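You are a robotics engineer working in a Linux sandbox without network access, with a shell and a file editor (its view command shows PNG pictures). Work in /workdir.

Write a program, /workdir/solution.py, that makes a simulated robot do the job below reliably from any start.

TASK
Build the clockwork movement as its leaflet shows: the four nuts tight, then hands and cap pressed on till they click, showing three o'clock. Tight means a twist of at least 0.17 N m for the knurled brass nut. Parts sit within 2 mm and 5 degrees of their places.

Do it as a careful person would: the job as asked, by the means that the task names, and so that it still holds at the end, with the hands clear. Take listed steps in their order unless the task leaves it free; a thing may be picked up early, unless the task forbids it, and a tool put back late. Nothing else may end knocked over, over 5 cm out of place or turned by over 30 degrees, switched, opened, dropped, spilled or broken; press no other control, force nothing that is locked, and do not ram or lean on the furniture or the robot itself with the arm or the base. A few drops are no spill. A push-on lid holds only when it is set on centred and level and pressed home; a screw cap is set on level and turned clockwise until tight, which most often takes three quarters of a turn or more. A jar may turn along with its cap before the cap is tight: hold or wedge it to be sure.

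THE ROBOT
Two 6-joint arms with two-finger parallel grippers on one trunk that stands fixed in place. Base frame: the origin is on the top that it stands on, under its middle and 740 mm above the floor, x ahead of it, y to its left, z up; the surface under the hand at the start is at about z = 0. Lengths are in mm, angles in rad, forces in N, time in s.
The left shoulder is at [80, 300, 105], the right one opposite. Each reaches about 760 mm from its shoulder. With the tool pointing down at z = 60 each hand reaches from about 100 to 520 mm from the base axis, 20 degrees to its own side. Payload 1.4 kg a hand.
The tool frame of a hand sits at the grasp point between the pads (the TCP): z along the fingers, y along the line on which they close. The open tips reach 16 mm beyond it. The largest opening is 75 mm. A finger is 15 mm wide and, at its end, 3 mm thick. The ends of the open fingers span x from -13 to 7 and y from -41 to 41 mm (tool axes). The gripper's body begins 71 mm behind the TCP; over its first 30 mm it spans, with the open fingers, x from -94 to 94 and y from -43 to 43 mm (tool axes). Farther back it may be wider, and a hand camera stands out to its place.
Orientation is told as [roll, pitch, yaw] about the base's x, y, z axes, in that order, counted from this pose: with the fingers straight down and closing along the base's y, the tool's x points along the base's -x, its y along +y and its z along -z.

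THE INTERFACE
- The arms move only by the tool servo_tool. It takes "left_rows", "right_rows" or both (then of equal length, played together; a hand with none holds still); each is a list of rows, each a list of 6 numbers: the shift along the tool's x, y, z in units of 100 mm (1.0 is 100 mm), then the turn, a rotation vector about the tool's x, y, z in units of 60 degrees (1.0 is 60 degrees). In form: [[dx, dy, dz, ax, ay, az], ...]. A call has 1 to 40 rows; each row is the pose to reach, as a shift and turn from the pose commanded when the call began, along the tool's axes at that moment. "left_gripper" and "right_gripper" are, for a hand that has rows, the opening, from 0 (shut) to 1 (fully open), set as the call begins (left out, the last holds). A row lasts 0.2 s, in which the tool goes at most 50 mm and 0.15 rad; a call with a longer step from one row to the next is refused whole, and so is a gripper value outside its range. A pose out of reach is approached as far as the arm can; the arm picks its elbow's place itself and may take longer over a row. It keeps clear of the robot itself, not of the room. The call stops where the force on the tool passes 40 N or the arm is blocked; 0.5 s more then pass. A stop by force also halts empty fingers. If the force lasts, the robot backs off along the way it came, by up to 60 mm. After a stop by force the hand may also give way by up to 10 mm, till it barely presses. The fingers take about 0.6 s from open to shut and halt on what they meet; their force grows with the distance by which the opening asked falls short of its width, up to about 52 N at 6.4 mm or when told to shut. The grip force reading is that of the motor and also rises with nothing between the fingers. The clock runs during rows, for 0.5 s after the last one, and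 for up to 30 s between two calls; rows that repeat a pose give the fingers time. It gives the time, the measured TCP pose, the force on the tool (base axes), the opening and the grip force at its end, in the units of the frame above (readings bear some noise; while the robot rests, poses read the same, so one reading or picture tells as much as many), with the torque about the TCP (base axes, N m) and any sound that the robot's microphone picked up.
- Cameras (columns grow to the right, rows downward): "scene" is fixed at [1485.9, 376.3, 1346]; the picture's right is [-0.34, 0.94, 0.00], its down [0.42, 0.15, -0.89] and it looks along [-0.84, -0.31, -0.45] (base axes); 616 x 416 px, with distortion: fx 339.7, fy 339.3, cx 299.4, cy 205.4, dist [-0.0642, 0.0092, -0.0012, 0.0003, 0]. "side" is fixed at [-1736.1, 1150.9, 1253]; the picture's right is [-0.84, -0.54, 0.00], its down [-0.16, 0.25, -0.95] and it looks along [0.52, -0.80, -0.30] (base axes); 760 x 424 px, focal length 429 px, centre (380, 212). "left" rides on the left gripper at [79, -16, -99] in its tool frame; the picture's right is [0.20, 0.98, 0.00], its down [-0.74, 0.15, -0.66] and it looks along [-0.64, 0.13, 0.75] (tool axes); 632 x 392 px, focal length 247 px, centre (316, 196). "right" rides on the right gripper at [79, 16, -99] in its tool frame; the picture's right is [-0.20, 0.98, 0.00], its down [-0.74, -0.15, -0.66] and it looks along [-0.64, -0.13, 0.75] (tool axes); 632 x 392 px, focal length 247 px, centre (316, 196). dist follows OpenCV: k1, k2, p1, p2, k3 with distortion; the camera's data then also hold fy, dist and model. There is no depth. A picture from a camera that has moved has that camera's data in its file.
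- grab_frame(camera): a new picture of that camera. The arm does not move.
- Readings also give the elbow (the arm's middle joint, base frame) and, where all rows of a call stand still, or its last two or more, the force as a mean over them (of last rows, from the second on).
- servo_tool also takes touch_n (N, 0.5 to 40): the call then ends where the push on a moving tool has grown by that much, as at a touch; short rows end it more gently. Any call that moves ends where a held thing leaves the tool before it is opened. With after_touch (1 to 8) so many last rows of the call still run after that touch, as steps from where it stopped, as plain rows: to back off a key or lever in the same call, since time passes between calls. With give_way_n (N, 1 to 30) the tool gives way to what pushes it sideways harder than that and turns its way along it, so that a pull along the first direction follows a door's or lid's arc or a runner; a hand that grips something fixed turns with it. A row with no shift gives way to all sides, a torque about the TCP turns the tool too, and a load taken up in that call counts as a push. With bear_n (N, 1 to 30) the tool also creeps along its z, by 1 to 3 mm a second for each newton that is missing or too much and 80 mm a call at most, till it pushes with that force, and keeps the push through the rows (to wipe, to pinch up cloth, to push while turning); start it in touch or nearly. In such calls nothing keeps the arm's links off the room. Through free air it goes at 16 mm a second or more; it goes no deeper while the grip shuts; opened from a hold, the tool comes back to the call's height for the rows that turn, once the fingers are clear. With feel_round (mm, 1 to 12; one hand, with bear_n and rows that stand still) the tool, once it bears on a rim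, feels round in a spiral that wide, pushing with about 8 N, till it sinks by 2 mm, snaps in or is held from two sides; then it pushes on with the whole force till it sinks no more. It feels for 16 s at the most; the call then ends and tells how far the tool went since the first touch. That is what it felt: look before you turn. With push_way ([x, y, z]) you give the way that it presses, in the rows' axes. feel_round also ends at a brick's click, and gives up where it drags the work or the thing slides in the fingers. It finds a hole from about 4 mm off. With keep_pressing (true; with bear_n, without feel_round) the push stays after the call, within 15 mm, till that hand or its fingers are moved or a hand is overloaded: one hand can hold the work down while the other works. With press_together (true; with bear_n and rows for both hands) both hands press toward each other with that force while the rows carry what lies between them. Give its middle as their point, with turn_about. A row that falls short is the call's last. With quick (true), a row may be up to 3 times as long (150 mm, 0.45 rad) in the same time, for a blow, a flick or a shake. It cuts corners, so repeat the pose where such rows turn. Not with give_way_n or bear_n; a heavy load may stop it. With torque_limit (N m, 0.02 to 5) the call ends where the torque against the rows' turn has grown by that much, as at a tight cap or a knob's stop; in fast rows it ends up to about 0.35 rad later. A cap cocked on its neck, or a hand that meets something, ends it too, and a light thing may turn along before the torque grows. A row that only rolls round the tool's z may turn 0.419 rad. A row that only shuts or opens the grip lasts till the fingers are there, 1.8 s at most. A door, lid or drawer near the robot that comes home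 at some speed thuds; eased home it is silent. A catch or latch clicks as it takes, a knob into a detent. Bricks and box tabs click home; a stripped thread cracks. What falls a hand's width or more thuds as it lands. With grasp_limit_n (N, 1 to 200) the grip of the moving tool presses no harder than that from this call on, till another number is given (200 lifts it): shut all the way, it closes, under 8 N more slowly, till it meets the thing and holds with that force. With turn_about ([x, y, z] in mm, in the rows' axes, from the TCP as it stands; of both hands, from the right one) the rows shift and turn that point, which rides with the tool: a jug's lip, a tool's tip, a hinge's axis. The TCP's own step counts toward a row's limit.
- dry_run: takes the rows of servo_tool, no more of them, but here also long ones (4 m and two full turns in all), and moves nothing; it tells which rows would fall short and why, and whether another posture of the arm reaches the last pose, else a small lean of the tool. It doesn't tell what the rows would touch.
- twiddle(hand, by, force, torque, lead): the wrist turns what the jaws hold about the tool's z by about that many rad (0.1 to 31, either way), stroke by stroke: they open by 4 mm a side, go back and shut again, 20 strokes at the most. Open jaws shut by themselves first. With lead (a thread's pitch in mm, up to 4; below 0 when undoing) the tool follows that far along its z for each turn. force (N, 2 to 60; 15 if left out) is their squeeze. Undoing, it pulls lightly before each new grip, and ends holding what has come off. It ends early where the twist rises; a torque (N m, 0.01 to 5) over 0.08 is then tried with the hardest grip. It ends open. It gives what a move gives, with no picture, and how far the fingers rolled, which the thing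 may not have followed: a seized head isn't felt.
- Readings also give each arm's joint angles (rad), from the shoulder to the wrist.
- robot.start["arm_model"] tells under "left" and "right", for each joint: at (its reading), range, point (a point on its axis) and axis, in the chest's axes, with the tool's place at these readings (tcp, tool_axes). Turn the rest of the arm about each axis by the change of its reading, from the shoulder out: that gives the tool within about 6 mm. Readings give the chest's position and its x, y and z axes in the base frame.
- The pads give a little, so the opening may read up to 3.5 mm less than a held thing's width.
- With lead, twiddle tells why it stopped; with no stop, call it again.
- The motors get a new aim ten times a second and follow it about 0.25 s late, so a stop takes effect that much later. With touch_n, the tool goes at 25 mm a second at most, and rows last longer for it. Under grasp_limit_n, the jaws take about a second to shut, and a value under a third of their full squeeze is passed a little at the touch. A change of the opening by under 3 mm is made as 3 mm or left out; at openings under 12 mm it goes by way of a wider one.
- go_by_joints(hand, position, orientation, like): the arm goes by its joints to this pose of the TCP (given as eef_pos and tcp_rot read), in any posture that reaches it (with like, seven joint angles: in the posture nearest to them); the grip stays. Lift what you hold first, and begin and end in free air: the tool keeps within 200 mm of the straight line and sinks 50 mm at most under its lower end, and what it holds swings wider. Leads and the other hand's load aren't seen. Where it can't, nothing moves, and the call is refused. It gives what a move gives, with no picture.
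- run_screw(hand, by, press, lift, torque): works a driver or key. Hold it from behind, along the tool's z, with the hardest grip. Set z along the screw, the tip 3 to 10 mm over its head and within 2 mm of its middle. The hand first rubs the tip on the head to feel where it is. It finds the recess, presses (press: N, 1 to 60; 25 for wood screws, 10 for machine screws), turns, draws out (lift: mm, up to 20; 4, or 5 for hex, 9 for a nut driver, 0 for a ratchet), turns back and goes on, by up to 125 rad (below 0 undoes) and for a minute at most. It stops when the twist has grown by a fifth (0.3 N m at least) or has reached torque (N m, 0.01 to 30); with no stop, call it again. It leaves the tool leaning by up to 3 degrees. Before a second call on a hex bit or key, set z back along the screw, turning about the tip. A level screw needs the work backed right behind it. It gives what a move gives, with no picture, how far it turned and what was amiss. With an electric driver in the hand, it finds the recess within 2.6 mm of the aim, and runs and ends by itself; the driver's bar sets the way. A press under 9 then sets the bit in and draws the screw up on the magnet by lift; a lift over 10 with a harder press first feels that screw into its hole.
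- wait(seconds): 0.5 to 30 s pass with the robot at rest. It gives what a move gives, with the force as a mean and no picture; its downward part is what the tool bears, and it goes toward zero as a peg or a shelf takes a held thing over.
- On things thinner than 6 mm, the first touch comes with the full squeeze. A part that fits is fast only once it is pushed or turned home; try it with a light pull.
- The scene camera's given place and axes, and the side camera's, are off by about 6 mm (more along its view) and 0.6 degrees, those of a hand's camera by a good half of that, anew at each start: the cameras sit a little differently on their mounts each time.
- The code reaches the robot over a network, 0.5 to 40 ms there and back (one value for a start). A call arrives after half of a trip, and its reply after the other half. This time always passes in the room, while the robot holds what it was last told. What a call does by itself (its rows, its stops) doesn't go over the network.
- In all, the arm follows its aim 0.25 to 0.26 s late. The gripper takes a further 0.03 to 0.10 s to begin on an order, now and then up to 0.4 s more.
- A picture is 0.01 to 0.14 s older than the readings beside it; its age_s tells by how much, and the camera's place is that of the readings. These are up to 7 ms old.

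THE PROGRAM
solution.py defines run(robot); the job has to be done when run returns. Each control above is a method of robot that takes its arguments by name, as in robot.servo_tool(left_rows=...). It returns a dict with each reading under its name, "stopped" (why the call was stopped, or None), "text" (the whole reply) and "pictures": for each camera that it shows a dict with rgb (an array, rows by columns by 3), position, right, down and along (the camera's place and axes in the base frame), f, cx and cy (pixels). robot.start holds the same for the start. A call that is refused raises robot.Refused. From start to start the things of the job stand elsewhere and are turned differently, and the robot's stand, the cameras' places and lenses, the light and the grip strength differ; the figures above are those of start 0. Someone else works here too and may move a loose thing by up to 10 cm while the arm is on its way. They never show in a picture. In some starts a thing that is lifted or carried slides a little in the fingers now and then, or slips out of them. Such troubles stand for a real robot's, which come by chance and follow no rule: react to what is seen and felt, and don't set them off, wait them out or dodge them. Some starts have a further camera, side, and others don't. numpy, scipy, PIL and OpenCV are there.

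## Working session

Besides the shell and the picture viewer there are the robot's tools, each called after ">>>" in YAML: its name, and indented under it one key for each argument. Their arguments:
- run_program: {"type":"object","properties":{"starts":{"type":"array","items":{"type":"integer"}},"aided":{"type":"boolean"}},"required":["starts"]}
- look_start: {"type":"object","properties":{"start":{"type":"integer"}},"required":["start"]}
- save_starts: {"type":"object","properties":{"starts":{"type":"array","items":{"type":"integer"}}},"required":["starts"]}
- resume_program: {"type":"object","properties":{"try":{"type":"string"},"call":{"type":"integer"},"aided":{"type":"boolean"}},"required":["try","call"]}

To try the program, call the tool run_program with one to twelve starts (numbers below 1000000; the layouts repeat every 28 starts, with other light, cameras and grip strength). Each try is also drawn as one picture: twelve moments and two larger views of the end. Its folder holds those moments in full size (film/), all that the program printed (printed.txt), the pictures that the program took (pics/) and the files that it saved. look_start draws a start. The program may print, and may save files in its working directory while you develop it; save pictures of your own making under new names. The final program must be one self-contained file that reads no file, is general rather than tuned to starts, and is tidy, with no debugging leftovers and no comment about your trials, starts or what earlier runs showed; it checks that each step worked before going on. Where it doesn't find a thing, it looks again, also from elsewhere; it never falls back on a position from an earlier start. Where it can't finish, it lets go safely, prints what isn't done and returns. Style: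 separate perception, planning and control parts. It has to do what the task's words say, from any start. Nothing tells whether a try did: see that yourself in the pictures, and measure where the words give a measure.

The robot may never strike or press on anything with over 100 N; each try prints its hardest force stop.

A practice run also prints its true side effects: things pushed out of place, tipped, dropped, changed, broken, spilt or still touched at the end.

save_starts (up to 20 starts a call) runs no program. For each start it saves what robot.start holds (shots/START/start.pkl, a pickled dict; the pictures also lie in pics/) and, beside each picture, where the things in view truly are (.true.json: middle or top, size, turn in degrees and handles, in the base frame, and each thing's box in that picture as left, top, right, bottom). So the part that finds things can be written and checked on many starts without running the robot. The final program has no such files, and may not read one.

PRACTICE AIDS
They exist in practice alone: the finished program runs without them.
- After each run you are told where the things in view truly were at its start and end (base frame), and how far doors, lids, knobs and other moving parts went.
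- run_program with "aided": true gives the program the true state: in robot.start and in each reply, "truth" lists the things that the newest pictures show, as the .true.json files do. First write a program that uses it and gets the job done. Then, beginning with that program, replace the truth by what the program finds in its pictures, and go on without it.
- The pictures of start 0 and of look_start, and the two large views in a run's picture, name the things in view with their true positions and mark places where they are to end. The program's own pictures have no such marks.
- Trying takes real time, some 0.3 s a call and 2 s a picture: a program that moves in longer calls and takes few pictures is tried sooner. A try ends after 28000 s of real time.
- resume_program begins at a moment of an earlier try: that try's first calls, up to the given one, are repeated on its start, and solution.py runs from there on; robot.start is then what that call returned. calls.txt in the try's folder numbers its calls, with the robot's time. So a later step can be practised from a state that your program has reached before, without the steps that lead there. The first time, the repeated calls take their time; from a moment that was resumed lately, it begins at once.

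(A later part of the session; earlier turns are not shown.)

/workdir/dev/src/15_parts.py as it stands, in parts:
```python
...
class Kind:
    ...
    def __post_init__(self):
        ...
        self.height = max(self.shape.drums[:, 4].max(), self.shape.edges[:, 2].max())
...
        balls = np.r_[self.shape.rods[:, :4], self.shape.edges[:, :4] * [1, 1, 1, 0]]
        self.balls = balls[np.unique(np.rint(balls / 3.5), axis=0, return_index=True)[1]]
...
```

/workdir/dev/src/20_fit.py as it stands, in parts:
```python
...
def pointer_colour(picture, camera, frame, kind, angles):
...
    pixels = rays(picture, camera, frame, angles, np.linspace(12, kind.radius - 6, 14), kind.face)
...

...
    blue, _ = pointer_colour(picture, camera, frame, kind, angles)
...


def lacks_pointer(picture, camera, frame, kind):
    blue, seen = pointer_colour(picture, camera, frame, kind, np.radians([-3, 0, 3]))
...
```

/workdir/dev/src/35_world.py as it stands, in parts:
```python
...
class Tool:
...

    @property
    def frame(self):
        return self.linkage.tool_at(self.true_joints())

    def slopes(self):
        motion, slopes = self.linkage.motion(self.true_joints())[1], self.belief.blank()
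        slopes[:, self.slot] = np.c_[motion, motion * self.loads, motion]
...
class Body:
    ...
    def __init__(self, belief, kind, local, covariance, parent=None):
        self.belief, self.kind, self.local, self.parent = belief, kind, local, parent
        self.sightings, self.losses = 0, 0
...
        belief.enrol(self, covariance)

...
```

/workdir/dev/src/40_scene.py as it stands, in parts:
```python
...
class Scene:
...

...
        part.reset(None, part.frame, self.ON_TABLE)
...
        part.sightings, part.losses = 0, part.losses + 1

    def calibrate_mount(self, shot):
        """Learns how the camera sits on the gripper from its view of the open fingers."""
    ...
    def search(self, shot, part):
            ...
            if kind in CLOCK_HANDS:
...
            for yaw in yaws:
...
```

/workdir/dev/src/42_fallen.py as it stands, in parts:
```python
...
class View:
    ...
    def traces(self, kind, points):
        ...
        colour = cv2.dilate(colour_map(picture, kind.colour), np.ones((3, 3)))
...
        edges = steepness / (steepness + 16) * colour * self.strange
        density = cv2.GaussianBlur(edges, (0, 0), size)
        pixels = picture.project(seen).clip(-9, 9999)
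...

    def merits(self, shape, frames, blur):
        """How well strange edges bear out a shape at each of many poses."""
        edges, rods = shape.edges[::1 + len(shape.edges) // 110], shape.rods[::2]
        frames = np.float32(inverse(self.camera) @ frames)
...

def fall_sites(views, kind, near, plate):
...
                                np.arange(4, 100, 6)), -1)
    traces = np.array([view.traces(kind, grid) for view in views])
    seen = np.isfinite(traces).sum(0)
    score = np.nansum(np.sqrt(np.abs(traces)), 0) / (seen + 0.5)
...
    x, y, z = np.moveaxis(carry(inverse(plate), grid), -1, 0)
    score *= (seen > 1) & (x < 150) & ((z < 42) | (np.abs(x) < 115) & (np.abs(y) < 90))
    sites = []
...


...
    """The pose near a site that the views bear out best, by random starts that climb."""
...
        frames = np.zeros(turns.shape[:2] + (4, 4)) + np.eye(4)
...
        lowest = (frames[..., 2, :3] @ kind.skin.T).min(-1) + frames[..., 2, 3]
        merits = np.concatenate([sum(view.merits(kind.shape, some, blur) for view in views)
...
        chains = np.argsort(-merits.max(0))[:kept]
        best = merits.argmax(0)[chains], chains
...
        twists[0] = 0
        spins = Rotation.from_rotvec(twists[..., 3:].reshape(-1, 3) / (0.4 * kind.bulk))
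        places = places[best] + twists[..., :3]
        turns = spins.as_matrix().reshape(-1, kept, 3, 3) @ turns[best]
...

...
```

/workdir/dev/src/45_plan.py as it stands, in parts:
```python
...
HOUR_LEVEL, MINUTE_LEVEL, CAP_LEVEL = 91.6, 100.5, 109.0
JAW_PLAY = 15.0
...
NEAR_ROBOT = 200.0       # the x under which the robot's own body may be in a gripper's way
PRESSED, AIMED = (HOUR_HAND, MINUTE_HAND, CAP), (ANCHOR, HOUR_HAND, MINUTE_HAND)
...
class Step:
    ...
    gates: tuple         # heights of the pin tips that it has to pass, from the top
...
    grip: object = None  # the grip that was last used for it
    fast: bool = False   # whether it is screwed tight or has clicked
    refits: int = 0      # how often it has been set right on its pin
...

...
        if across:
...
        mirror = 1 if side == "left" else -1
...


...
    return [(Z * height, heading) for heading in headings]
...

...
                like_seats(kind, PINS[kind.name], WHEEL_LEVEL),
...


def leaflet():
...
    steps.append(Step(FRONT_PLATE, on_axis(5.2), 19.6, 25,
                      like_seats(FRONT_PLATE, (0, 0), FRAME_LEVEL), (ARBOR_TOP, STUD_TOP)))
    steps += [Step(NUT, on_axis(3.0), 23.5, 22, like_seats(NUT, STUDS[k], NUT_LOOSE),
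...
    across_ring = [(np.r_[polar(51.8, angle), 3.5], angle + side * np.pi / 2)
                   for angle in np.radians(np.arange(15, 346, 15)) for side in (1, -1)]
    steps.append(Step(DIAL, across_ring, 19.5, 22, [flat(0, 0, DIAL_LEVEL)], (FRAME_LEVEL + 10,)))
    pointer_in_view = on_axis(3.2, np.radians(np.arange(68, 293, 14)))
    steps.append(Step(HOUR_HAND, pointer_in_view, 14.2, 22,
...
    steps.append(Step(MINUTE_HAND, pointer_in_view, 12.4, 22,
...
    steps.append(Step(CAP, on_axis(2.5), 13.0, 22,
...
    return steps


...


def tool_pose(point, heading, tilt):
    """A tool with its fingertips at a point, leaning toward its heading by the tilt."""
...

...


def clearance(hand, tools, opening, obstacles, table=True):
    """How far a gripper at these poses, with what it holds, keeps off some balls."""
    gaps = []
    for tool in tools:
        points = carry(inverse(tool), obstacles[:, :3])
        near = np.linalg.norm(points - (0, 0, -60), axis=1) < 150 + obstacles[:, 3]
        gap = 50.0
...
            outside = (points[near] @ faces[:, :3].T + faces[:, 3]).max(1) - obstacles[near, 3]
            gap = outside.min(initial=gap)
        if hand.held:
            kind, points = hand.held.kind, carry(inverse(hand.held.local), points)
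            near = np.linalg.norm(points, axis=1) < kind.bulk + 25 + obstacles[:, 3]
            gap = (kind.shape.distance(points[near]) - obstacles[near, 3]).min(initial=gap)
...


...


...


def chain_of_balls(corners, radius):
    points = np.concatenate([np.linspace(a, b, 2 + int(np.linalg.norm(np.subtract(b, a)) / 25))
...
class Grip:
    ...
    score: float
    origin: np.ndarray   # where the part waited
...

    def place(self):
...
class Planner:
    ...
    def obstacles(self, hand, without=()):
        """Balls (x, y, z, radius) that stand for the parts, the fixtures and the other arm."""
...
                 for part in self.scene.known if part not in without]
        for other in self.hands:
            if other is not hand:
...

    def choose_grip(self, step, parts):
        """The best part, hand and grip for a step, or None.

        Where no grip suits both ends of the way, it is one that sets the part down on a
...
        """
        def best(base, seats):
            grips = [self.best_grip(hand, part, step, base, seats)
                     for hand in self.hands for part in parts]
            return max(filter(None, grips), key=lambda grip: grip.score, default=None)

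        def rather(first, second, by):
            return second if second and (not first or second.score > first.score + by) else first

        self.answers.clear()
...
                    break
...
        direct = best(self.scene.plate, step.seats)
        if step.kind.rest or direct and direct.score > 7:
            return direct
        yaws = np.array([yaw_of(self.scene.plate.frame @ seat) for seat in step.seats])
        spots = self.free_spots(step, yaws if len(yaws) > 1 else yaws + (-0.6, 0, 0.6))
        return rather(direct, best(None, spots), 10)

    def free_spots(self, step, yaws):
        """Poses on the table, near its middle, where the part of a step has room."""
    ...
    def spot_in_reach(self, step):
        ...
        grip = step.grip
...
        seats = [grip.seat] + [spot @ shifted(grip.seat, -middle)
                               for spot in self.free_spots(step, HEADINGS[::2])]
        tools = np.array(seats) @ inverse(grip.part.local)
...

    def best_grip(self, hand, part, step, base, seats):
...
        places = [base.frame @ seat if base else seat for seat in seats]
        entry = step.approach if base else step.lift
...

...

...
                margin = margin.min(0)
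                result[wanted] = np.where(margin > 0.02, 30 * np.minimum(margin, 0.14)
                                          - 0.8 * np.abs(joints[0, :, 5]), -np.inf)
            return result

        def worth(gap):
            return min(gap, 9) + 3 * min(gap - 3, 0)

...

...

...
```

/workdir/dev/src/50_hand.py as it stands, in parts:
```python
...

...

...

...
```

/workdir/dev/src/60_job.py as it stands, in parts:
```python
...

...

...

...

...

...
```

```bash
cd /workdir/dev; cp -r src src_old7; cat > e40.py <<'E'
from ed import *
# pointer
cut('20_fit.py','def angle_of_pointer(','def lacks_pointer(','''def angles_of_pointer(picture, camera, frame, kind):
    """The turns from its assumed way at which a clock hand's pointer may be seen."""
    angles = np.radians(np.arange(0, 360, 2))
    blue, _ = pointer_colour(picture, camera, frame, kind, angles)
    return {angles[k] for k in (0, blue.argmax()) if blue[k] > 0.2}


''')
sub('20_fit.py','"""For a clock hand turned by each angle: the shares of its pointer that are blue and in view."""','"""For a clock hand at each angle: the shares of its pointer that are blue and in view."""')
sub('40_scene.py','yaws = {0, angle_of_pointer(picture, camera.frame, frame, kind)} - {None}','yaws = angles_of_pointer(picture, camera.frame, frame, kind)')
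# upset
sub('35_world.py','''        self.sightings, self.losses = 0, 0
''','''        self.sightings, self.losses = 0, 0
        self.upset = False   # whether it may lie in any attitude
''')
sub('35_world.py','''    @property
    def toppled(self):''','''    @property
    def missing(self):
        return self.upset or not self.sightings

    @property
    def toppled(self):''')
cut('40_scene.py','    def forget(self, part):','    def calibrate_mount','''    def forget(self, part, upset=False):
        """A part is no longer where it was thought to be. One lost before may be upset, too."""
        part.reset(None, part.frame, self.ON_TABLE)
        part.upset = upset or part.losses > 0 and part is not self.plate
        part.sightings, part.losses = 0, part.losses + 1

''')
sub('15_parts.py','''        self.bulk = np.hypot(self.radius, self.height)
''','''        self.middle, self.bulk = self.skin.mean(0), np.hypot(self.radius, self.height)
''')
# fallen
sub('42_fallen.py','''        size = (0.4 * kind.radius + 2) * picture.focal / np.median(seen[..., 2])
        edges = steepness / (steepness + 16) * colour * self.strange
        density = cv2.GaussianBlur(edges, (0, 0), size)
        pixels = picture.project(seen).clip(-9, 9999)
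        return np.where(picture.sees(pixels), picture.read(density, pixels), np.nan)
''','''        size = (0.4 * kind.radius + 2) * picture.focal / self.camera[2, 3]
        edges = steepness / (steepness + 16) * colour * self.strange
        density = cv2.GaussianBlur(edges, (0, 0), size)
        pixels = picture.project(seen).clip(-9, 9999)
        near = picture.sees(pixels) & (seen[..., 2] > 25) & (np.linalg.norm(seen, axis=-1) < 450)
        return np.where(near, picture.read(density, pixels), np.nan)
''')
sub('42_fallen.py','len(shape.edges) // 70]','len(shape.edges) // 110]')
cut('42_fallen.py','def fall_sites(',None,'''def fall_sites(views, kind, near, plate):
    """The places near a point, on the table or on the work, that show most traces of a part."""
    grid = np.stack(np.meshgrid(*(np.arange(*ends, 4) for ends in WORK_AREA.T),
                                np.arange(4, 100, 6)), -1)
    traces = np.array([view.traces(kind, grid) for view in views])
    seen = np.isfinite(traces).sum(0)
    score = np.nansum(np.sqrt(np.abs(traces)), 0) / (seen + 0.5)
    score /= 1 + (np.linalg.norm(grid[..., :2] - near[:2], axis=-1) / 350) ** 2
    x, y, z = np.moveaxis(carry(inverse(plate), grid), -1, 0)
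    score *= (seen > 1) & (x < 150) & ((z < 42) | (np.abs(x) < 115) & (np.abs(y) < 90))
    sites = []
    while len(sites) < 3 and score.max() > 0.05:
        sites.append(grid.reshape(-1, 3)[score.argmax()])
        log("    site", sites[-1], "%.2f" % score.max())  #D
        score[np.linalg.norm(grid - sites[-1], axis=-1) < kind.radius + 15] = 0
    return sites


def tumbled_pose(views, kind, site, least_tilt, most_tilt):
    """The pose near a site that the views bear out best, by random starts that climb."""
    rng, count = np.random.default_rng(0), 12000
    places = site + rng.standard_normal((1, count, 3)) * (2 + 0.2 * kind.radius) * (1, 1, 1.3)
    angles = rng.uniform((0, least_tilt, 0), (2 * np.pi, most_tilt, 2 * np.pi), (count, 3))
    turns = Rotation.from_euler("ZYZ", angles).as_matrix()[None]
    for blur, kept, scatter in ((4, 250, 3.5), (4, 120, 3), (4, 80, 2.5), (2, 50, 2),
                                (2, 30, 1.5), (2, 20, 1), (1, 15, 0.7), (1, 10, 0.5), (1, 1, 0)):
        frames = np.zeros(turns.shape[:2] + (4, 4)) + np.eye(4)
        frames[..., :3, :3], frames[..., :3, 3] = turns, places - turns @ kind.middle
        lowest = (frames[..., 2, :3] @ kind.skin.T).min(-1) + frames[..., 2, 3]
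        merits = np.concatenate([sum(view.merits(kind.shape, some, blur) for view in views)
                                 for some in np.array_split(frames.reshape(-1, 4, 4), 5)])
        merits = merits.reshape(lowest.shape) + 0.03 * np.minimum(lowest + 2, 0)
        chains = np.argsort(-merits.max(0))[:kept]
        best = merits.argmax(0)[chains], chains
        twists = rng.standard_normal((max(20, 2000 // kept), kept, 6)) * scatter
        twists[0] = 0
        spins = Rotation.from_rotvec(twists[..., 3:].reshape(-1, 3) / (0.4 * kind.bulk))
        places = places[best] + twists[..., :3]
        turns = spins.as_matrix().reshape(-1, kept, 3, 3) @ turns[best]
    return frames[best][0]


def make_out(views, scene, part, site):
    """Settles how an upset part lies at a site, if it is there at all."""
    kind, trials = part.kind, []
    others = [(other.kind.shape, other.frame) for other in scene.known if other is not part]
    frames = [tumbled_pose(views, kind, site, *tilts) for tilts in ((0, 1), (1, 2.1), (2.1, 3.14))]
    for frame, favour in zip(frames + [part.frame] * bool(part.sightings), (1, 1, 1, 1.1)):
        fits = [fit_shape(view.picture, view.camera, kind.shape, frame, spread(1.5, 0.04), others)
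                for view in views]
        count = sum(fit.count + 10 for fit in fits)
        support = sum(fit.support * fit.count for fit in fits) / count
        trials.append((favour * (support - 0.3) * count, support, frame))
        log("      pose", carry(frame, kind.middle).round(), "tilt %.0f" % np.degrees(tilt_of(frame)), "%.0f %.2f" % trials[-1][:2], [round(fit.support, 2) for fit in fits])  #D
    _, support, frame = max(trials, key=lambda trial: trial[0])
    part.upset, part.sightings = support < 0.42, int(support >= 0.42)
    if part.sightings and frame is not part.frame:
        yaw = kind is DIAL and angle_of_twelve(views[0].picture, views[0].camera, frame)
        part.reset(None, frame @ flat(0, 0, 0, yaw or 0), spread(2.5, 0.05))
''')
# planning
sub('45_plan.py','''    grip: object = None  # the grip that was last used for it
''','''    waists: tuple = ()   # heights on its axis at which it can be held across when toppled
    perches: tuple = (0,)    # tilts at which it may be let go on the way to standing it up
    grip: object = None  # the grip that was last used for it
''')
cut('45_plan.py','    def grips(self, side, toppled):','def on_axis(','''    def grips(self, side, across):
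        """Tool poses in the part's frame: from above, or across its waist from any side."""
        if across:
            turns = [pose(rotation=turn(Z * heading) @ turn(-Y * tilt) @ TOOL_DOWN)
                     for heading in HEADINGS for tilt in 0.08 * np.arange(-39, 40)]
            pads = [pose((x, 0, depth - TIP)) for x, depth in ((0, 5), (-3, 2), (3, 2))]
            return np.concatenate([pose(Z * waist) @ turns @ pad
                                   for waist in self.waists for pad in pads])
        mirror = 1 if side == "left" else -1
        return np.array([tool_pose(point * (1, mirror, 1), heading * mirror, tilt)
                         for point, heading in self.holds for tilt in 0.08 * np.arange(-8, 10)])


''')
sub('45_plan.py','def on_axis(height, headings=np.arange(24) * np.pi / 12):','def on_axis(height, headings=HEADINGS):')
sub('45_plan.py','''JAW_PLAY = 15.0
''','''JAW_PLAY = 15.0
HEADINGS = np.arange(24) * np.pi / 12
''')
cut('45_plan.py','def leaflet():','def tool_pose(','''def train_step(kind):
    """Toppled, a wheel rests on its rim and an end of its tube; the anchor lies level."""
    leaning = np.pi / 2 if kind is ANCHOR else np.arctan2(kind.face - 3, kind.radius - TUBE_RADIUS)
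    waists = {47, min(kind.face + 12, 47), kind.face - 22}
    return Step(kind, on_axis(max(36, kind.face + 4.5)), 11.7, 32,
                like_seats(kind, PINS[kind.name], WHEEL_LEVEL),
                (PIN_TOP if any(PINS[kind.name]) else ARBOR_TOP,),
                [waist for waist in waists if waist > 5], (0, leaning, leaning + 0.25))


def leaflet():
    squat = (0, 0.25, 0.45, np.pi / 2, 1.78)
    steps = [train_step(kind) for kind in TRAIN]
    steps.append(Step(FRONT_PLATE, on_axis(5.2), 19.6, 25,
                      like_seats(FRONT_PLATE, (0, 0), FRAME_LEVEL), (ARBOR_TOP, STUD_TOP)))
    steps += [Step(NUT, on_axis(3.0), 23.5, 22, like_seats(NUT, STUDS[k], NUT_LOOSE),
                   (STUD_TOP,), (8,), squat) for k in (0, 3, 1, 2)]
    across_ring = [(np.r_[polar(51.8, angle), 3.5], angle + side * np.pi / 2)
                   for angle in np.radians(np.arange(15, 346, 15)) for side in (1, -1)]
    steps.append(Step(DIAL, across_ring, 19.5, 22, [flat(0, 0, DIAL_LEVEL)], (FRAME_LEVEL + 10,)))
    pointer_in_view = on_axis(3.2, np.radians(np.arange(68, 293, 14)))
    steps.append(Step(HOUR_HAND, pointer_in_view, 14.2, 22,
                      [flat(0, 0, HOUR_LEVEL, -np.pi / 2)], (ARBOR_TOP,), (4,), squat))
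    steps.append(Step(MINUTE_HAND, pointer_in_view, 12.4, 22,
                      [flat(0, 0, MINUTE_LEVEL)], (ARBOR_TOP,), (4,), squat))
    steps.append(Step(CAP, on_axis(2.5), 13.0, 22,
                      like_seats(CAP, (0, 0), CAP_LEVEL), (ARBOR_TOP,), (5,), squat))
    return steps


def perched(kind, tilt, roll):
    """A part's pose on the table's origin, rolled about its axis and then tilted."""
    frame = pose(rotation=turn(Y * tilt) @ turn(Z * roll))
    points = carry(frame, kind.shape.edges[:, :3])
    return shifted(frame, -np.r_[points[:, :2].mean(0), points[:, 2].min()])


''')
cut('45_plan.py','def clearance(','def chain_of_balls','''def headroom(hand, tools, opening):
    """How far a gripper at these poses keeps off the table; its fingertips may come close."""
    corners = gripper_solids(hand.side, round(opening))[0]
    heights = tools[:, 2, :3] @ corners.T + tools[:, 2, 3:]
    return np.where(corners[:, 2] > -20, 6 + 3 * heights, heights - 6).min(1)


def clearance(hand, tools, opening, obstacles, table=True):
    """How far a gripper at these poses, with what it holds, keeps off some balls."""
    gaps = []
    for tool in tools:
        points = carry(inverse(tool), obstacles[:, :3])
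        near = np.linalg.norm(points - (0, 0, -60), axis=1) < 150 + obstacles[:, 3]
        gap = 50.0
        for faces in gripper_solids(hand.side, round(opening))[1]:
            outside = (points[near] @ faces[:, :3].T + faces[:, 3]).max(1) - obstacles[near, 3]
            gap = outside.min(initial=gap)
        if hand.held:
            kind, points = hand.held.kind, carry(inverse(hand.held.local), points)
            near = np.linalg.norm(points, axis=1) < kind.bulk + 25 + obstacles[:, 3]
            gap = (kind.shape.distance(points[near]) - obstacles[near, 3]).min(initial=gap)
        gaps.append(gap)
    return np.minimum(gaps, headroom(hand, np.asarray(tools), opening) if table else np.inf)


def balls_of(kind, frame):
    return np.c_[carry(frame, kind.balls[:, :3]), kind.balls[:, 3]]


def way_out(tool, across):
    """The way by which open fingers come to a part and leave it."""
    return -tool[:3, 2] if across else Z


''')
sub('45_plan.py','''        balls = [np.c_[carry(part.frame, part.kind.balls[:, :3]), part.kind.balls[:, 3]]
                 for part in self.scene.known if part not in without]
''','''        balls = [balls_of(part.kind, part.frame)
                 for part in self.scene.known if part not in without]
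''')
sub('45_plan.py','''    origin: np.ndarray   # where the part waited
''','''    origin: np.ndarray   # where the part waited
    across: bool         # whether it holds a toppled part by its waist
''')
cut('45_plan.py','    def choose_grip(self, step, parts):','    def free_spots(','''    def choose_grip(self, step, parts):
        """The best part, hand and grip for a step, or None.

        Where no grip suits both ends of the way, it is one that sets the part down on a
        free spot between the arms. A toppled part is stood up there, in stages if need be.
        """
        def best(base, seats):
            grips = [self.best_grip(hand, part, step, base, seats)
                     for hand in self.hands for part in parts]
            return max(filter(None, grips), key=lambda grip: grip.score, default=None)

        def rather(first, second, by):
            return second if second and (not first or second.score > first.score + by) else first

        self.answers.clear()
        parts = [part for part in parts if not part.toppled] or parts[:1]
        if parts[0].toppled:
            spots, tilt = self.free_spots(step, HEADINGS[::3]), tilt_of(parts[0].frame)
            chosen = None
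            for perch in [perch for perch in step.perches if perch < tilt - 0.3] + [tilt]:
                rolls = HEADINGS[::2] if perch else [0]
                seats = [spot @ perched(step.kind, perch, roll) for spot in spots for roll in rolls]
                chosen = rather(chosen, best(None, seats), 8 if perch == tilt else 2)
                if chosen and chosen.score > 5:
                    break
            return chosen or best(self.scene.plate, step.seats)
        direct = best(self.scene.plate, step.seats)
        if step.kind.rest or direct and direct.score > 7:
            return direct
        yaws = np.array([yaw_of(self.scene.plate.frame @ seat) for seat in step.seats])
        spots = self.free_spots(step, yaws if len(yaws) > 1 else yaws + (-0.6, 0, 0.6))
        return rather(direct, best(None, spots), 10)

''')
sub('45_plan.py','middle = carry(grip.seat, step.kind.skin).mean(0) * (1, 1, 0)','middle = carry(grip.seat, step.kind.middle) * (1, 1, 0)')
sub('45_plan.py','self.free_spots(step, np.arange(12) * np.pi / 6)]','self.free_spots(step, HEADINGS[::2])]')
cut('45_plan.py','    def best_grip(','    def choose_stroke(','''    def best_grip(self, hand, part, step, base, seats):
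        across, opening = part.toppled and bool(step.waists), step.width + JAW_PLAY
        grips = step.grips(hand.side, across)
        places = [base.frame @ seat if base else seat for seat in seats]
        entry = step.approach if base else step.lift
        obstacles = self.obstacles(hand, [part])

        def lean(frame):
            return np.pi - tilt_of(frame @ grips)

        def ease(frame, height):
            tools, result = frame @ grips, np.full(len(grips), -np.inf)
            wanted = lean(frame) < 1.05
            wanted[wanted] = headroom(hand, tools[wanted], opening) > 0
            if wanted.any():
                joints, margin = hand.solve([tools[wanted], pose(Z * height) @ tools[wanted]])
                margin = margin.min(0)
                result[wanted] = np.where(margin > 0.02, 30 * np.minimum(margin, 0.14)
                                          - 0.8 * np.abs(joints[0, :, 5]), -np.inf)
            return result

        def worth(gap):
            return min(gap, 9) + 3 * min(gap - 3, 0)

        def room(frame, height, n, *more):
            tool, own = frame @ grips[n], [balls_of(part.kind, frame)] * across
            tools = [shifted(tool, way_out(tool, across) * z) for z in np.linspace(0, height, 4)]
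            balls = np.concatenate([obstacles, *own, *more])
            return worth(clearance(hand, tools, opening, balls).min())

        taking = ease(part.frame, step.lift)
        grips, taking = grips[np.isfinite(taking)], taking[np.isfinite(taking)]
        for tool in (tool for other, tool in step.tried if other is hand):
            change = part.frame @ grips - tool
            near = np.linalg.norm(change[:, :3, 3], axis=1) < 20
            taking -= near * (1 + 9 * np.exp(-(change[:, :3, :3] ** 2).sum((1, 2)) / 0.15))
        bounds = np.array([taking + ease(place, entry) - 9 * np.maximum(lean(part.frame), lean(place))
                           for place in places]).reshape(len(places), len(grips))
        best, least, rooms = None, -50.0, {}
        for k, n in zip(*np.unravel_index(np.argsort(-bounds, axis=None), bounds.shape)):
            if bounds[k, n] + 9 <= least:
                break
            if n not in rooms:
                rooms[n] = room(part.frame, step.lift, n)
            if bounds[k, n] + rooms[n] > least:
                rooms[n] = min(rooms[n], worth(self.leeway(hand, part.frame @ grips[n],
                                                           step.lift, opening)))
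            if bounds[k, n] + rooms[n] > least:
                score = bounds[k, n] + min(rooms[n], room(places[k], entry, n, self.body))
                if score > least:
                    best = Grip(hand, part, grips[n], base, seats[k], score, part.frame, across)
                    least = score
                    best.note = "%s %s room %.1f lean %.0f/%.0f score %.1f" % (hand.side, "" if base else "ASIDE", score - bounds[k, n], np.degrees(lean(part.frame)[n]), np.degrees(lean(places[k])[n]), score) + (" tilt %.0f -> %.0f" % tuple(np.degrees([tilt_of(part.frame), tilt_of(seats[k])])) + " tip %s" % carry(grips[n], Z * TIP).round() if part.toppled else "")  #D
        return best

    def lookouts_round(self, point, distance):
        """A hand, and postures from which its camera sees a point from several sides."""
        hand = min(self.hands, key=lambda hand: np.linalg.norm(point[:2] - hand.linkage.base))
        offset, obstacles = point[:2] - hand.linkage.base, np.r_[self.obstacles(hand), self.body]
        postures = []
        for heading in np.arctan2(offset[1], offset[0]) + np.array([-1.7, -0.85, 0, 0.85, 1.7]):
            tools = [tool_pose(point, heading, tilt) @ pose((0.4 * far - 79, 0, 115 - 0.91 * far))
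                     for far in distance + np.array([0, 35, 80]) for tilt in (0.2, 0, 0.45, -0.25)]
            joints, margins = hand.solve(tools)
            usable = (margins > 0.03) & (clearance(hand, tools, 0, obstacles) > 18)
            postures += [*joints[usable][:1]]
        return hand, postures

    def tours(self, part):
        """Hands and lookouts for a search: round a lost part's last place, then all over."""
        if part.losses:
            yield self.lookouts_round(carry(part.frame, part.kind.middle) * (1, 1, 0), 250)
        side = "left" if part.kind in (BACK_PLATE, *TRAIN) else "right"
        for change in (0, (0.25, 0.1, 0, -0.1, 0, 0.3), (-0.25, 0.15, -0.1, 0, 0.1, -0.3)):
            for hand in sorted(self.hands, key=lambda hand: hand.side != side):
                yield hand, np.add(LOOKOUTS[hand.side], change)

''')
# hand
sub('50_hand.py','''    def rise(self, height, speed=12.0, **options):
        return self.line_to(shifted(self.goal, Z * height), speed, **options)
''','''    def rise(self, height, speed=12.0, way=Z, **options):
        return self.line_to(shifted(self.goal, way * height), speed, **options)

    def heave(self, height):
        """Lifts a load by so much, though it drags the arm down."""
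        level = self.tool.frame[2, 3] + height
        self.rise(height, 6)
        if self.tool.frame[2, 3] < level - 8:
            self.take_up_sag(0.8)
            self.rise(level - self.goal[2, 3], 6)
''')
# job
sub('60_job.py','''        self.busy = None

    # ---''','''        self.busy = None     # the hand that is not parked
        self.misses = 0      # looks in a row that lacked the back plate

    # ---''')
cut('60_job.py','    def travel(self','        log("    travel"','''    def travel(self, hand, target, opening=None):
        """Takes a tool to a pose. With a load it halts above it first, to learn its sag."""
        posture, margin = hand.solve(target)
        stops = [raised(hand, posture, 20), posture] if hand.held else [posture]
        if margin < 0 or not [self.go(hand, stop, opening) for stop in stops][-1]:
            raise Mishap("the arm cannot get there")
''')
cut('60_job.py','''        if hand.held:
            hand.held.loosen(''','''        seen += [part.parent''','''        if hand.held:
            hand.held.loosen(spread(0.5, 0.01))
            if (scene.observe(shot, hand.held, most_surprise=16)
                    or scene.observe_near(shot, hand.held)):
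                seen.append(hand.held)
            msg.append("%s%s %.2f/%d/%.0f" % ("" if seen else "!!", short(hand.held), hand.held.last[0].support, hand.held.last[0].count, hand.held.last[1]))  #D
        for part in sorted(scene.known, key=lambda part: -part.kind.radius):
            if part is not hand.held and (part in needed or scene.in_view(shot, part) > 0.3):
                if scene.observe(shot, part):
                    seen.append(part)
                msg.append("%s%s %.2f/%d/%.0f" % ("" if part in seen else "!!", short(part), part.last[0].support, part.last[0].count, part.last[1]))  #D
''')
cut('60_job.py','    def find(self, parts):','    def look_with_load(','''    def find(self, parts):
        """Looks for those parts that are missing, from one set of lookouts after the other."""
        for part in parts:
            tours, last = self.planner.tours(part), part.frame[:3, 3]
            while part.missing and (tour := next(tours, None)):
                views = self.look_from(*tour, part, parts)
                if part.upset and part.sightings:
                    self.inspect(part, carry(part.frame, part.kind.middle))
                if part.upset and views:
                    for site in fall_sites(views, part.kind, last, self.plate.frame):
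                        if part.upset:
                            self.inspect(part, site)

    def look_from(self, hand, postures, part, sought=()):
        """Gathers views from some lookouts for as long as a part is missing."""
        views = []
        for posture in postures:
            if part.missing and self.go(hand, posture, 0):
                self.look(hand, sought=sought)
                views.append(View(hand.shot, set(self.scene.known) - {part}))
        return views

    def inspect(self, part, site):
        """Takes close looks at a site to see whether, and how, an upset part lies there."""
        lookouts = self.planner.lookouts_round(site, 135 + 1.2 * part.kind.bulk)
        views = self.look_from(*lookouts, part)
        save_views(self, views, part, site)  #D
        if len(views) > 1:
            make_out(views, self.scene, part, site)

    def look_at_plate(self, hand, *parts):
        lacking = self.plate in self.look(hand, [self.plate, *parts])
        self.misses = self.misses + 1 if lacking else 0
        if self.misses > 1:
            self.scene.forget(self.plate)
        if lacking:
            raise Mishap("the back plate is not seen where it was")

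''')
cut('60_job.py','''        self.travel(hand, shifted(expected @ grip.tool''','''        above = hand.tool''','''        way = way_out(expected @ grip.tool, grip.across)
        self.travel(hand, shifted(expected @ grip.tool, way * step.lift), step.width + JAW_PLAY)
        if self.look(hand, [part]) and part.parent is None:
            self.scene.forget(part)
            self.look(hand, sought=[part])
        if part.missing or np.linalg.norm(twist_between(expected, part.frame)[:3]) > 12:
            raise Mishap("it is not where it was")
        if not hand.is_clear([hand.solve(part.frame @ grip.tool, hand.posture)[0]]):
            raise Mishap("the arm cannot get down to it")
        hand.settle(shifted(part.frame @ grip.tool, way * (step.lift - 8)), tolerance=1.0)
        hand.rise(8 - step.lift, 6, way)
''')
sub('60_job.py','step.grip.hand.rise(step.lift, 6)','step.grip.hand.heave(step.lift)')
sub('60_job.py','''        hand.rise(max(step.entry - 15, 22) if grip.base else step.lift)
''','''        hand.rise(max(step.entry - 15, 22) if grip.base else step.lift,
                  way=way_out(hand.goal, grip.across))
''')
sub('60_job.py','''        self.lower(grip, slack)
        self.let_go(step, grip)

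''','''        self.lower(grip, slack)
        self.let_go(step, grip)
        if grip.across:
            self.scene.forget(grip.part, upset=True)

    def leave(self, hand):
        """Lowers what a hand holds till it rests on something, and lets go of it."""
        hand.rise(-hand.held.frame[2, 3] - 15, 5, touch_n=8)
        self.scene.forget(hand.held, upset=True)
        hand.held = None
        hand.grip(hand.opening + JAW_PLAY)
        hand.back_off(35)

''')
cut('60_job.py','''        offset = grip.offset()
        on_pins''','    def look_for_fallen','''        offset = grip.offset()
        over_pins = grip.base and np.linalg.norm(offset[:2]) < 12
        hand.grip(0)
        if hand.opening < step.width - 4:
            self.look_for_fallen(step, over_pins)
        elif over_pins and offset[2] < step.entry + 8:
            hand.rise(step.entry + 11 - offset[2], 6)

''')
cut('60_job.py','    def look_for_fallen','    # ------------------------------------------------------------------ making fast','''    def look_for_fallen(self, step, over_pins):
        """A part has left the fingers. It may have slid down its pins; else it is sought anew."""
        grip, hand, part = step.grip, step.grip.hand, step.grip.part
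        hand.held = None
        self.scene.forget(part, upset=True)
        hand.back_off(35, opening=step.width + JAW_PLAY)
        if over_pins:
            part.reset(grip.base, grip.seat, spread((0.5, 0.5, 2), (0.01, 0.01, 0.2)))
            part.upset = False
            if self.look(hand, [part]):
                self.scene.forget(part, upset=True)

''')
sub('60_job.py','''        elif step.grip.base is None:
''','''        elif carried > 5:
            hand, tool = step.tried[-1]
            self.travel(hand, shifted(tool, Z * step.lift))
            self.leave(hand)
        elif step.grip.base is None:
''')
cut('60_job.py','''            with suppress(Mishap):
                hand.rise(-hand.held''','''        with suppress(Mishap):
            self.park()''','''            with suppress(Mishap):
                self.leave(hand)
''')
E
python e40.py; sed -i 's/^def save_views(job, views, part):/def save_views(job, views, part, site):/; s/job.scene.parts.index(part)), open(.views/job.scene.parts.index(part), site, job.robot.log[-1][3].get("truth")), open('"'"'views/' hook.py; tail -4 hook.py; ./mk.sh hook.py x1.py; python -c "exec(open('/workdir/solution.py').read())"; ls t3*.py; cat t34.py 2>/dev/null | head -40
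```

```text
def save_views(job, views, part, site):
    save_state(job, 'v%d' % job.robot.n)
    pickle.dump(([(v.picture.rgb, v.picture.blind, v.camera) for v in views], job.scene.parts.index(part), site, job.robot.log[-1][3].get("truth")), open('views%d.pkl' % job.robot.n, 'wb'))
t3.py
t30.py
t31.py
t32.py
t33.py
t34.py
t35.py
t36.py
exec(open('/workdir/solution.py').read())
exec('def overlay'+open('use.py').read().split('def overlay')[1])
def log(*a): print(*a)
ims=[]
for run,ns,name,near in (('031_start228',(113,116,119,122),'escape wheel',(340,250)),('030_start217',(136,139,142,145),'small wheel',(310,230))):
    views=[]
    for n in ns:
        job=load_state('/workdir/runs/%s/pre%03d.pkl'%(run,n),None); hand=job.hands[0]
        shot=Shot(hand,dict(rgb=cv2.imread('/workdir/runs/%s/raw%03d_left.png'%(run,n))[...,::-1],f=247,cx=316,cy=196))
        for p in job.scene.known:
            if job.scene.in_view(shot,p)>0.3: job.scene.observe(shot,p)
        views.append(View(shot,job.scene.known))
    kind=[k for k in KIT if k.name==name][0]
    t=time.time(); R=[]
    for site in fall_sites(views,kind,near,job.plate.frame[0,3]+125):
        m,f=tumbled_pose(views,kind,site); R.append((m,f))
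        print(site,'%.2f'%m,carry(f,Z*27).round(),np.degrees(tilt_of(f)).round(),[round(fit_shape(v.picture,v.camera,kind.shape,f,spread(1.5,0.04)).support,2) for v in views],'%.0fs'%(time.time()-t))
    F=max(R,key=lambda r:r[0])[1]
    for v in views:
        ims.append(overlay(v.picture,[trace(v.picture,v.camera,kind.shape,F)],300))
sheet(ims,width=1250)
```

```bash
cd /workdir/dev; cat > e41.py <<'E'
from ed import *
sub('60_job.py','''        stops = [raised(hand, posture, 20), posture] if hand.held else [posture]
        if margin < 0 or not [self.go(hand, stop, opening) for stop in stops][-1]:
''','''        if margin >= 0 and hand.held:
            self.go(hand, raised(hand, posture, 20))
        if margin < 0 or not self.go(hand, posture, opening):
''')
sub('60_job.py','''        hand.rise(-hand.held.frame[2, 3] - 15, 5, touch_n=8)
''','''        with suppress(Mishap):
            hand.rise(-hand.held.frame[2, 3] - 15, 5, touch_n=8)
''')
sub('60_job.py','''            make_out(views, self.scene, part, site)
''','''            make_out(views, self.scene, part, site)
        part.upset = not part.sightings
''')
sub('42_fallen.py','''    part.upset, part.sightings = support < 0.42, int(support >= 0.42)
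''','''    part.sightings = int(support > 0.42)
''')
sub('45_plan.py','''    return np.where(corners[:, 2] > -20, 6 + 3 * heights, heights - 6).min(1)
''','''    tips = np.minimum(heights + 10, 3 * heights + 6)
    return np.where(corners[:, 2] > -20, tips, heights - 6).min(1)
''')
sub('45_plan.py','''        bounds = np.array([taking + ease(place, entry) - 9 * np.maximum(lean(part.frame), lean(place))
                           for place in places]).reshape(len(places), len(grips))
''','''        bounds = np.reshape([ease(place, entry) - 9 * np.maximum(lean(part.frame), lean(place))
                             for place in places], (len(places), len(grips))) + taking
''')
E
python e41.py; ./mk.sh hook.py x1.py
cat > t37.py <<'E'
# righting: are there grips?
exec(open('/workdir/solution.py').read())
def log(*a): pass
Body.upset=False
Hand.is_clear=lambda s,p: True
rng=np.random.default_rng(int(sys.argv[1]))
def settle(kind,f):
    t=tilt_of(f); st=[s for s in leaflet() if s.kind is kind][0]
    if kind in WHEELS: nt=0 if t<0.1 else st.perches[1] if t<1.5 else t
    elif kind is ANCHOR: nt=t
    else: nt=0 if t<0.6 else np.pi/2 if t<1.9 else t
    a=f[:3,2]; hd=np.arctan2(a[1],a[0]); 
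    return flat(*carry(f,kind.middle)[:2],0,hd)@perched(kind,nt,rng.uniform(0,6.28) if kind is not ANCHOR else 0)
cases=[(0,'rest'),(1,'rest'),(2,'rest'),(3,'rest'),(4,90),(0,'flip'),(1,'flip'),(2,'flip'),(3,'flip'),(6,180),(6,90),(13,90),(11,175)]
for k,tilt in cases:
  for rep in range(int(sys.argv[2])):
    run=rng.choice(['228','240','241','245','246'])
    job=load_state('/workdir/runs/035_start%s/ck_s%d.pkl'%(run,max(k-1,0)),None); step=leaflet()[k]; kind=step.kind
    part=[p for p in job.scene.of_kind(kind) if p.parent is None or k==0][0]
    t={'rest':step.perches[1],'flip':np.pi/2+np.arctan2(kind.radius-6.3,54-kind.face)}.get(tilt) or np.radians(tilt)
    while True:
        xy=rng.uniform((170,-250 if k>4 else -50),(400,100 if k>4 else 330))
        if min(p.kind.shape.distance(carry(inverse(p.frame),np.r_[xy,6])) for p in job.scene.known if p is not part)>kind.radius+12: break
    part.reset(None,flat(*xy,0,rng.uniform(0,6.28))@perched(kind,t,0 if kind is ANCHOR else rng.uniform(0,6.28)),spread(1,.01))
    print(kind.name,tilt,xy.round())
    for i in range(5):
        t0=time.time(); g=job.planner.choose_grip(step,[part])
        print('     ',g and g.note,'%.0fs'%(time.time()-t0),flush=True)
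        if not g: break
        part.reset(None,settle(kind,g.place()),spread(1,.01))
        if not part.toppled: break
E
timeout 560 python t37.py 1 2
```

```text
great wheel rest [267. 265.]
      left  room 6.9 lean 13/9 score 11.9 tilt 19 -> 0 tip [ 3.  1. 25.] 5s
great wheel rest [246. 250.]
      left  room 7.0 lean 10/9 score 12.4 tilt 19 -> 0 tip [-3. -1. 46.] 5s
minute wheel rest [207. 319.]
      left ASIDE room 6.9 lean 26/23 score 9.7 tilt 38 -> 0 tip [-2.  0. 44.] 3s
minute wheel rest [230. 269.]
      left  room 6.7 lean 17/23 score 9.8 tilt 38 -> 0 tip [-3.  1. 46.] 5s
small wheel rest [189. 275.]
      left ASIDE room 6.9 lean 17/41 score 8.2 tilt 54 -> 0 tip [ 3.  2. 47.] 5s
small wheel rest [233. -47.]
      left  room 6.9 lean 31/32 score 9.8 tilt 54 -> 0 tip [-3.  3. 47.] 4s
escape wheel rest [355. 316.]
      left ASIDE room 4.9 lean 42/41 score 6.4 tilt 71 -> 0 tip [-3.  2. 47.] 1s
escape wheel rest [176. 206.]
      left ASIDE room 6.6 lean 16/16 score 12.2 tilt 71 -> 71 tip [ 1.  2. 50.] 11s
      right ASIDE room 6.5 lean 36/37 score 7.3 tilt 71 -> 0 tip [ 3.  2. 47.] 1s
anchor 90 [229. 240.]
      None 1s
anchor 90 [303. 319.]
      None 1s
great wheel flip [204. 317.]
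      None 2s
great wheel flip [240. 330.]
      left ASIDE room 6.5 lean 44/53 score 5.8 tilt 131 -> 34 tip [ 1.  2. 30.] 1s
      right  room 7.0 lean 12/18 score 11.2 tilt 19 -> 0 tip [ 2. -0. 44.] 4s
minute wheel flip [253. 239.]
      left ASIDE room -11.7 lean 9/24 score -8.4 tilt 127 -> 127 tip [ 0.  0. 51.] 14s
      right ASIDE room 6.9 lean 21/54 score 4.9 tilt 127 -> 53 tip [-3. -3. 48.] 9s
      right ASIDE room 7.0 lean 23/18 score 11.8 tilt 38 -> 0 tip [-3.  1. 46.] 4s
minute wheel flip [259. 251.]
      left ASIDE room 7.0 lean 34/50 score 3.9 tilt 127 -> 53 tip [ 1.  2. 44.] 15s
      right ASIDE room 7.0 lean 21/18 score 11.2 tilt 38 -> 0 tip [-1.  3. 46.] 2s
small wheel flip [187. 316.]
      left ASIDE room 7.1 lean 45/33 score 6.2 tilt 127 -> 54 tip [2. 4. 7.] 3s
      left  room 0.1 lean 22/60 score -2.1 tilt 54 -> 0 tip [-0. -0. 37.] 5s
small wheel flip [206. 312.]
      left ASIDE room 7.1 lean 36/38 score 9.1 tilt 127 -> 54 tip [-5.  0. 47.] 2s
      right  room 6.7 lean 19/46 score 5.6 tilt 54 -> 0 tip [-0.  1. 43.] 6s
escape wheel flip [390. 313.]
      left ASIDE room 3.1 lean 45/37 score 2.9 tilt 122 -> 71 tip [-1.  0. 17.] 17s
      right ASIDE room 6.7 lean 35/37 score 7.0 tilt 71 -> 0 tip [ 2.  3. 47.] 1s
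escape wheel flip [192. 232.]
      left ASIDE room 6.7 lean 31/21 score 9.4 tilt 122 -> 71 tip [-2.  1. 50.] 4s
      right ASIDE room 6.7 lean 36/37 score 7.3 tilt 71 -> 0 tip [ 4. -0. 47.] 1s
nut 180 [ 206. -115.]
      right ASIDE room 6.5 lean 38/40 score 7.5 tilt 180 -> 102 tip [3. 2. 8.] 3s
      right ASIDE room 5.7 lean 28/43 score 6.4 tilt 90 -> 26 tip [ 0. -1.  4.] 2s
nut 180 [ 243. -242.]
      right ASIDE room 6.5 lean 38/40 score 8.1 tilt 180 -> 102 tip [-3. -2.  8.] 2s
      right ASIDE room 4.9 lean 28/44 score 5.3 tilt 90 -> 26 tip [ 3. -1. 10.] 2s
nut 90 [ 248. -204.]
      right ASIDE room 6.5 lean 40/39 score 7.8 tilt 90 -> 14 tip [-2. -3.  9.] 1s
nut 90 [ 266. -221.]
      right ASIDE room 6.5 lean 37/41 score 8.1 tilt 90 -> 14 tip [-3.  2.  9.] 0s
cap 90 [ 277. -218.]
      right ASIDE room 5.4 lean 41/36 score 6.2 tilt 90 -> 14 tip [ 0. -0.  1.] 0s
cap 90 [381. -15.]
      right ASIDE room 5.5 lean 40/36 score 6.6 tilt 90 -> 14 tip [-0.  0.  1.] 0s
hour hand 175 [392. -24.]
      right ASIDE room 5.6 lean 41/52 score 5.0 tilt 175 -> 90 tip [ 4. -0.  4.] 2s
      right ASIDE room 3.4 lean 25/44 score 4.0 tilt 90 -> 26 tip [0. 1. 0.] 3s
hour hand 175 [ 208. -153.]
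      right ASIDE room 6.4 lean 38/36 score 7.2 tilt 175 -> 102 tip [-4.  0.  3.] 2s
      left ASIDE room 6.4 lean 30/34 score 7.9 tilt 90 -> 26 tip [-3.  0.  6.] 1s
```

```bash
cd /workdir/dev; ls /workdir/runs/035_start228 | grep -v -E '^(o|pre|raw|ck_)'; cat > t38.py <<'E'
exec(open('/workdir/solution.py').read())
ims=[]
for run in sorted(glob.glob('/workdir/runs/035*')):
    job=load_state(sorted(glob.glob(run+'/pre02[3-9].pkl'))[0],None)
    im=np.full((300,440,3),255,np.uint8)
    P=lambda p:(int(220-p[1]/2),int(300-p[0]/2))
    for p in job.scene.known:
        for q in carry(p.frame,p.kind.shape.edges[:,:3]): cv2.circle(im,P(q),0,(0,0,0),-1)
    cv2.rectangle(im,P((170,-200)),P((330,0)),(0,0,255))
    for y in (-300,300): cv2.circle(im,P((60,y)),20,(255,0,0))
    cv2.putText(im,run[-3:],(3,14),0,0.5,(0,0,0)); ims.append(im)
cv2.imwrite('/tmp/a.png',np.vstack([np.hstack(ims[i:i+3]) for i in range(0,12,3)]))
E
python t38.py
```

```text
calls.pkl
calls.txt
film
film.png
log.txt
pics
printed.txt
solution.py
views152.pkl
views179.pkl
```

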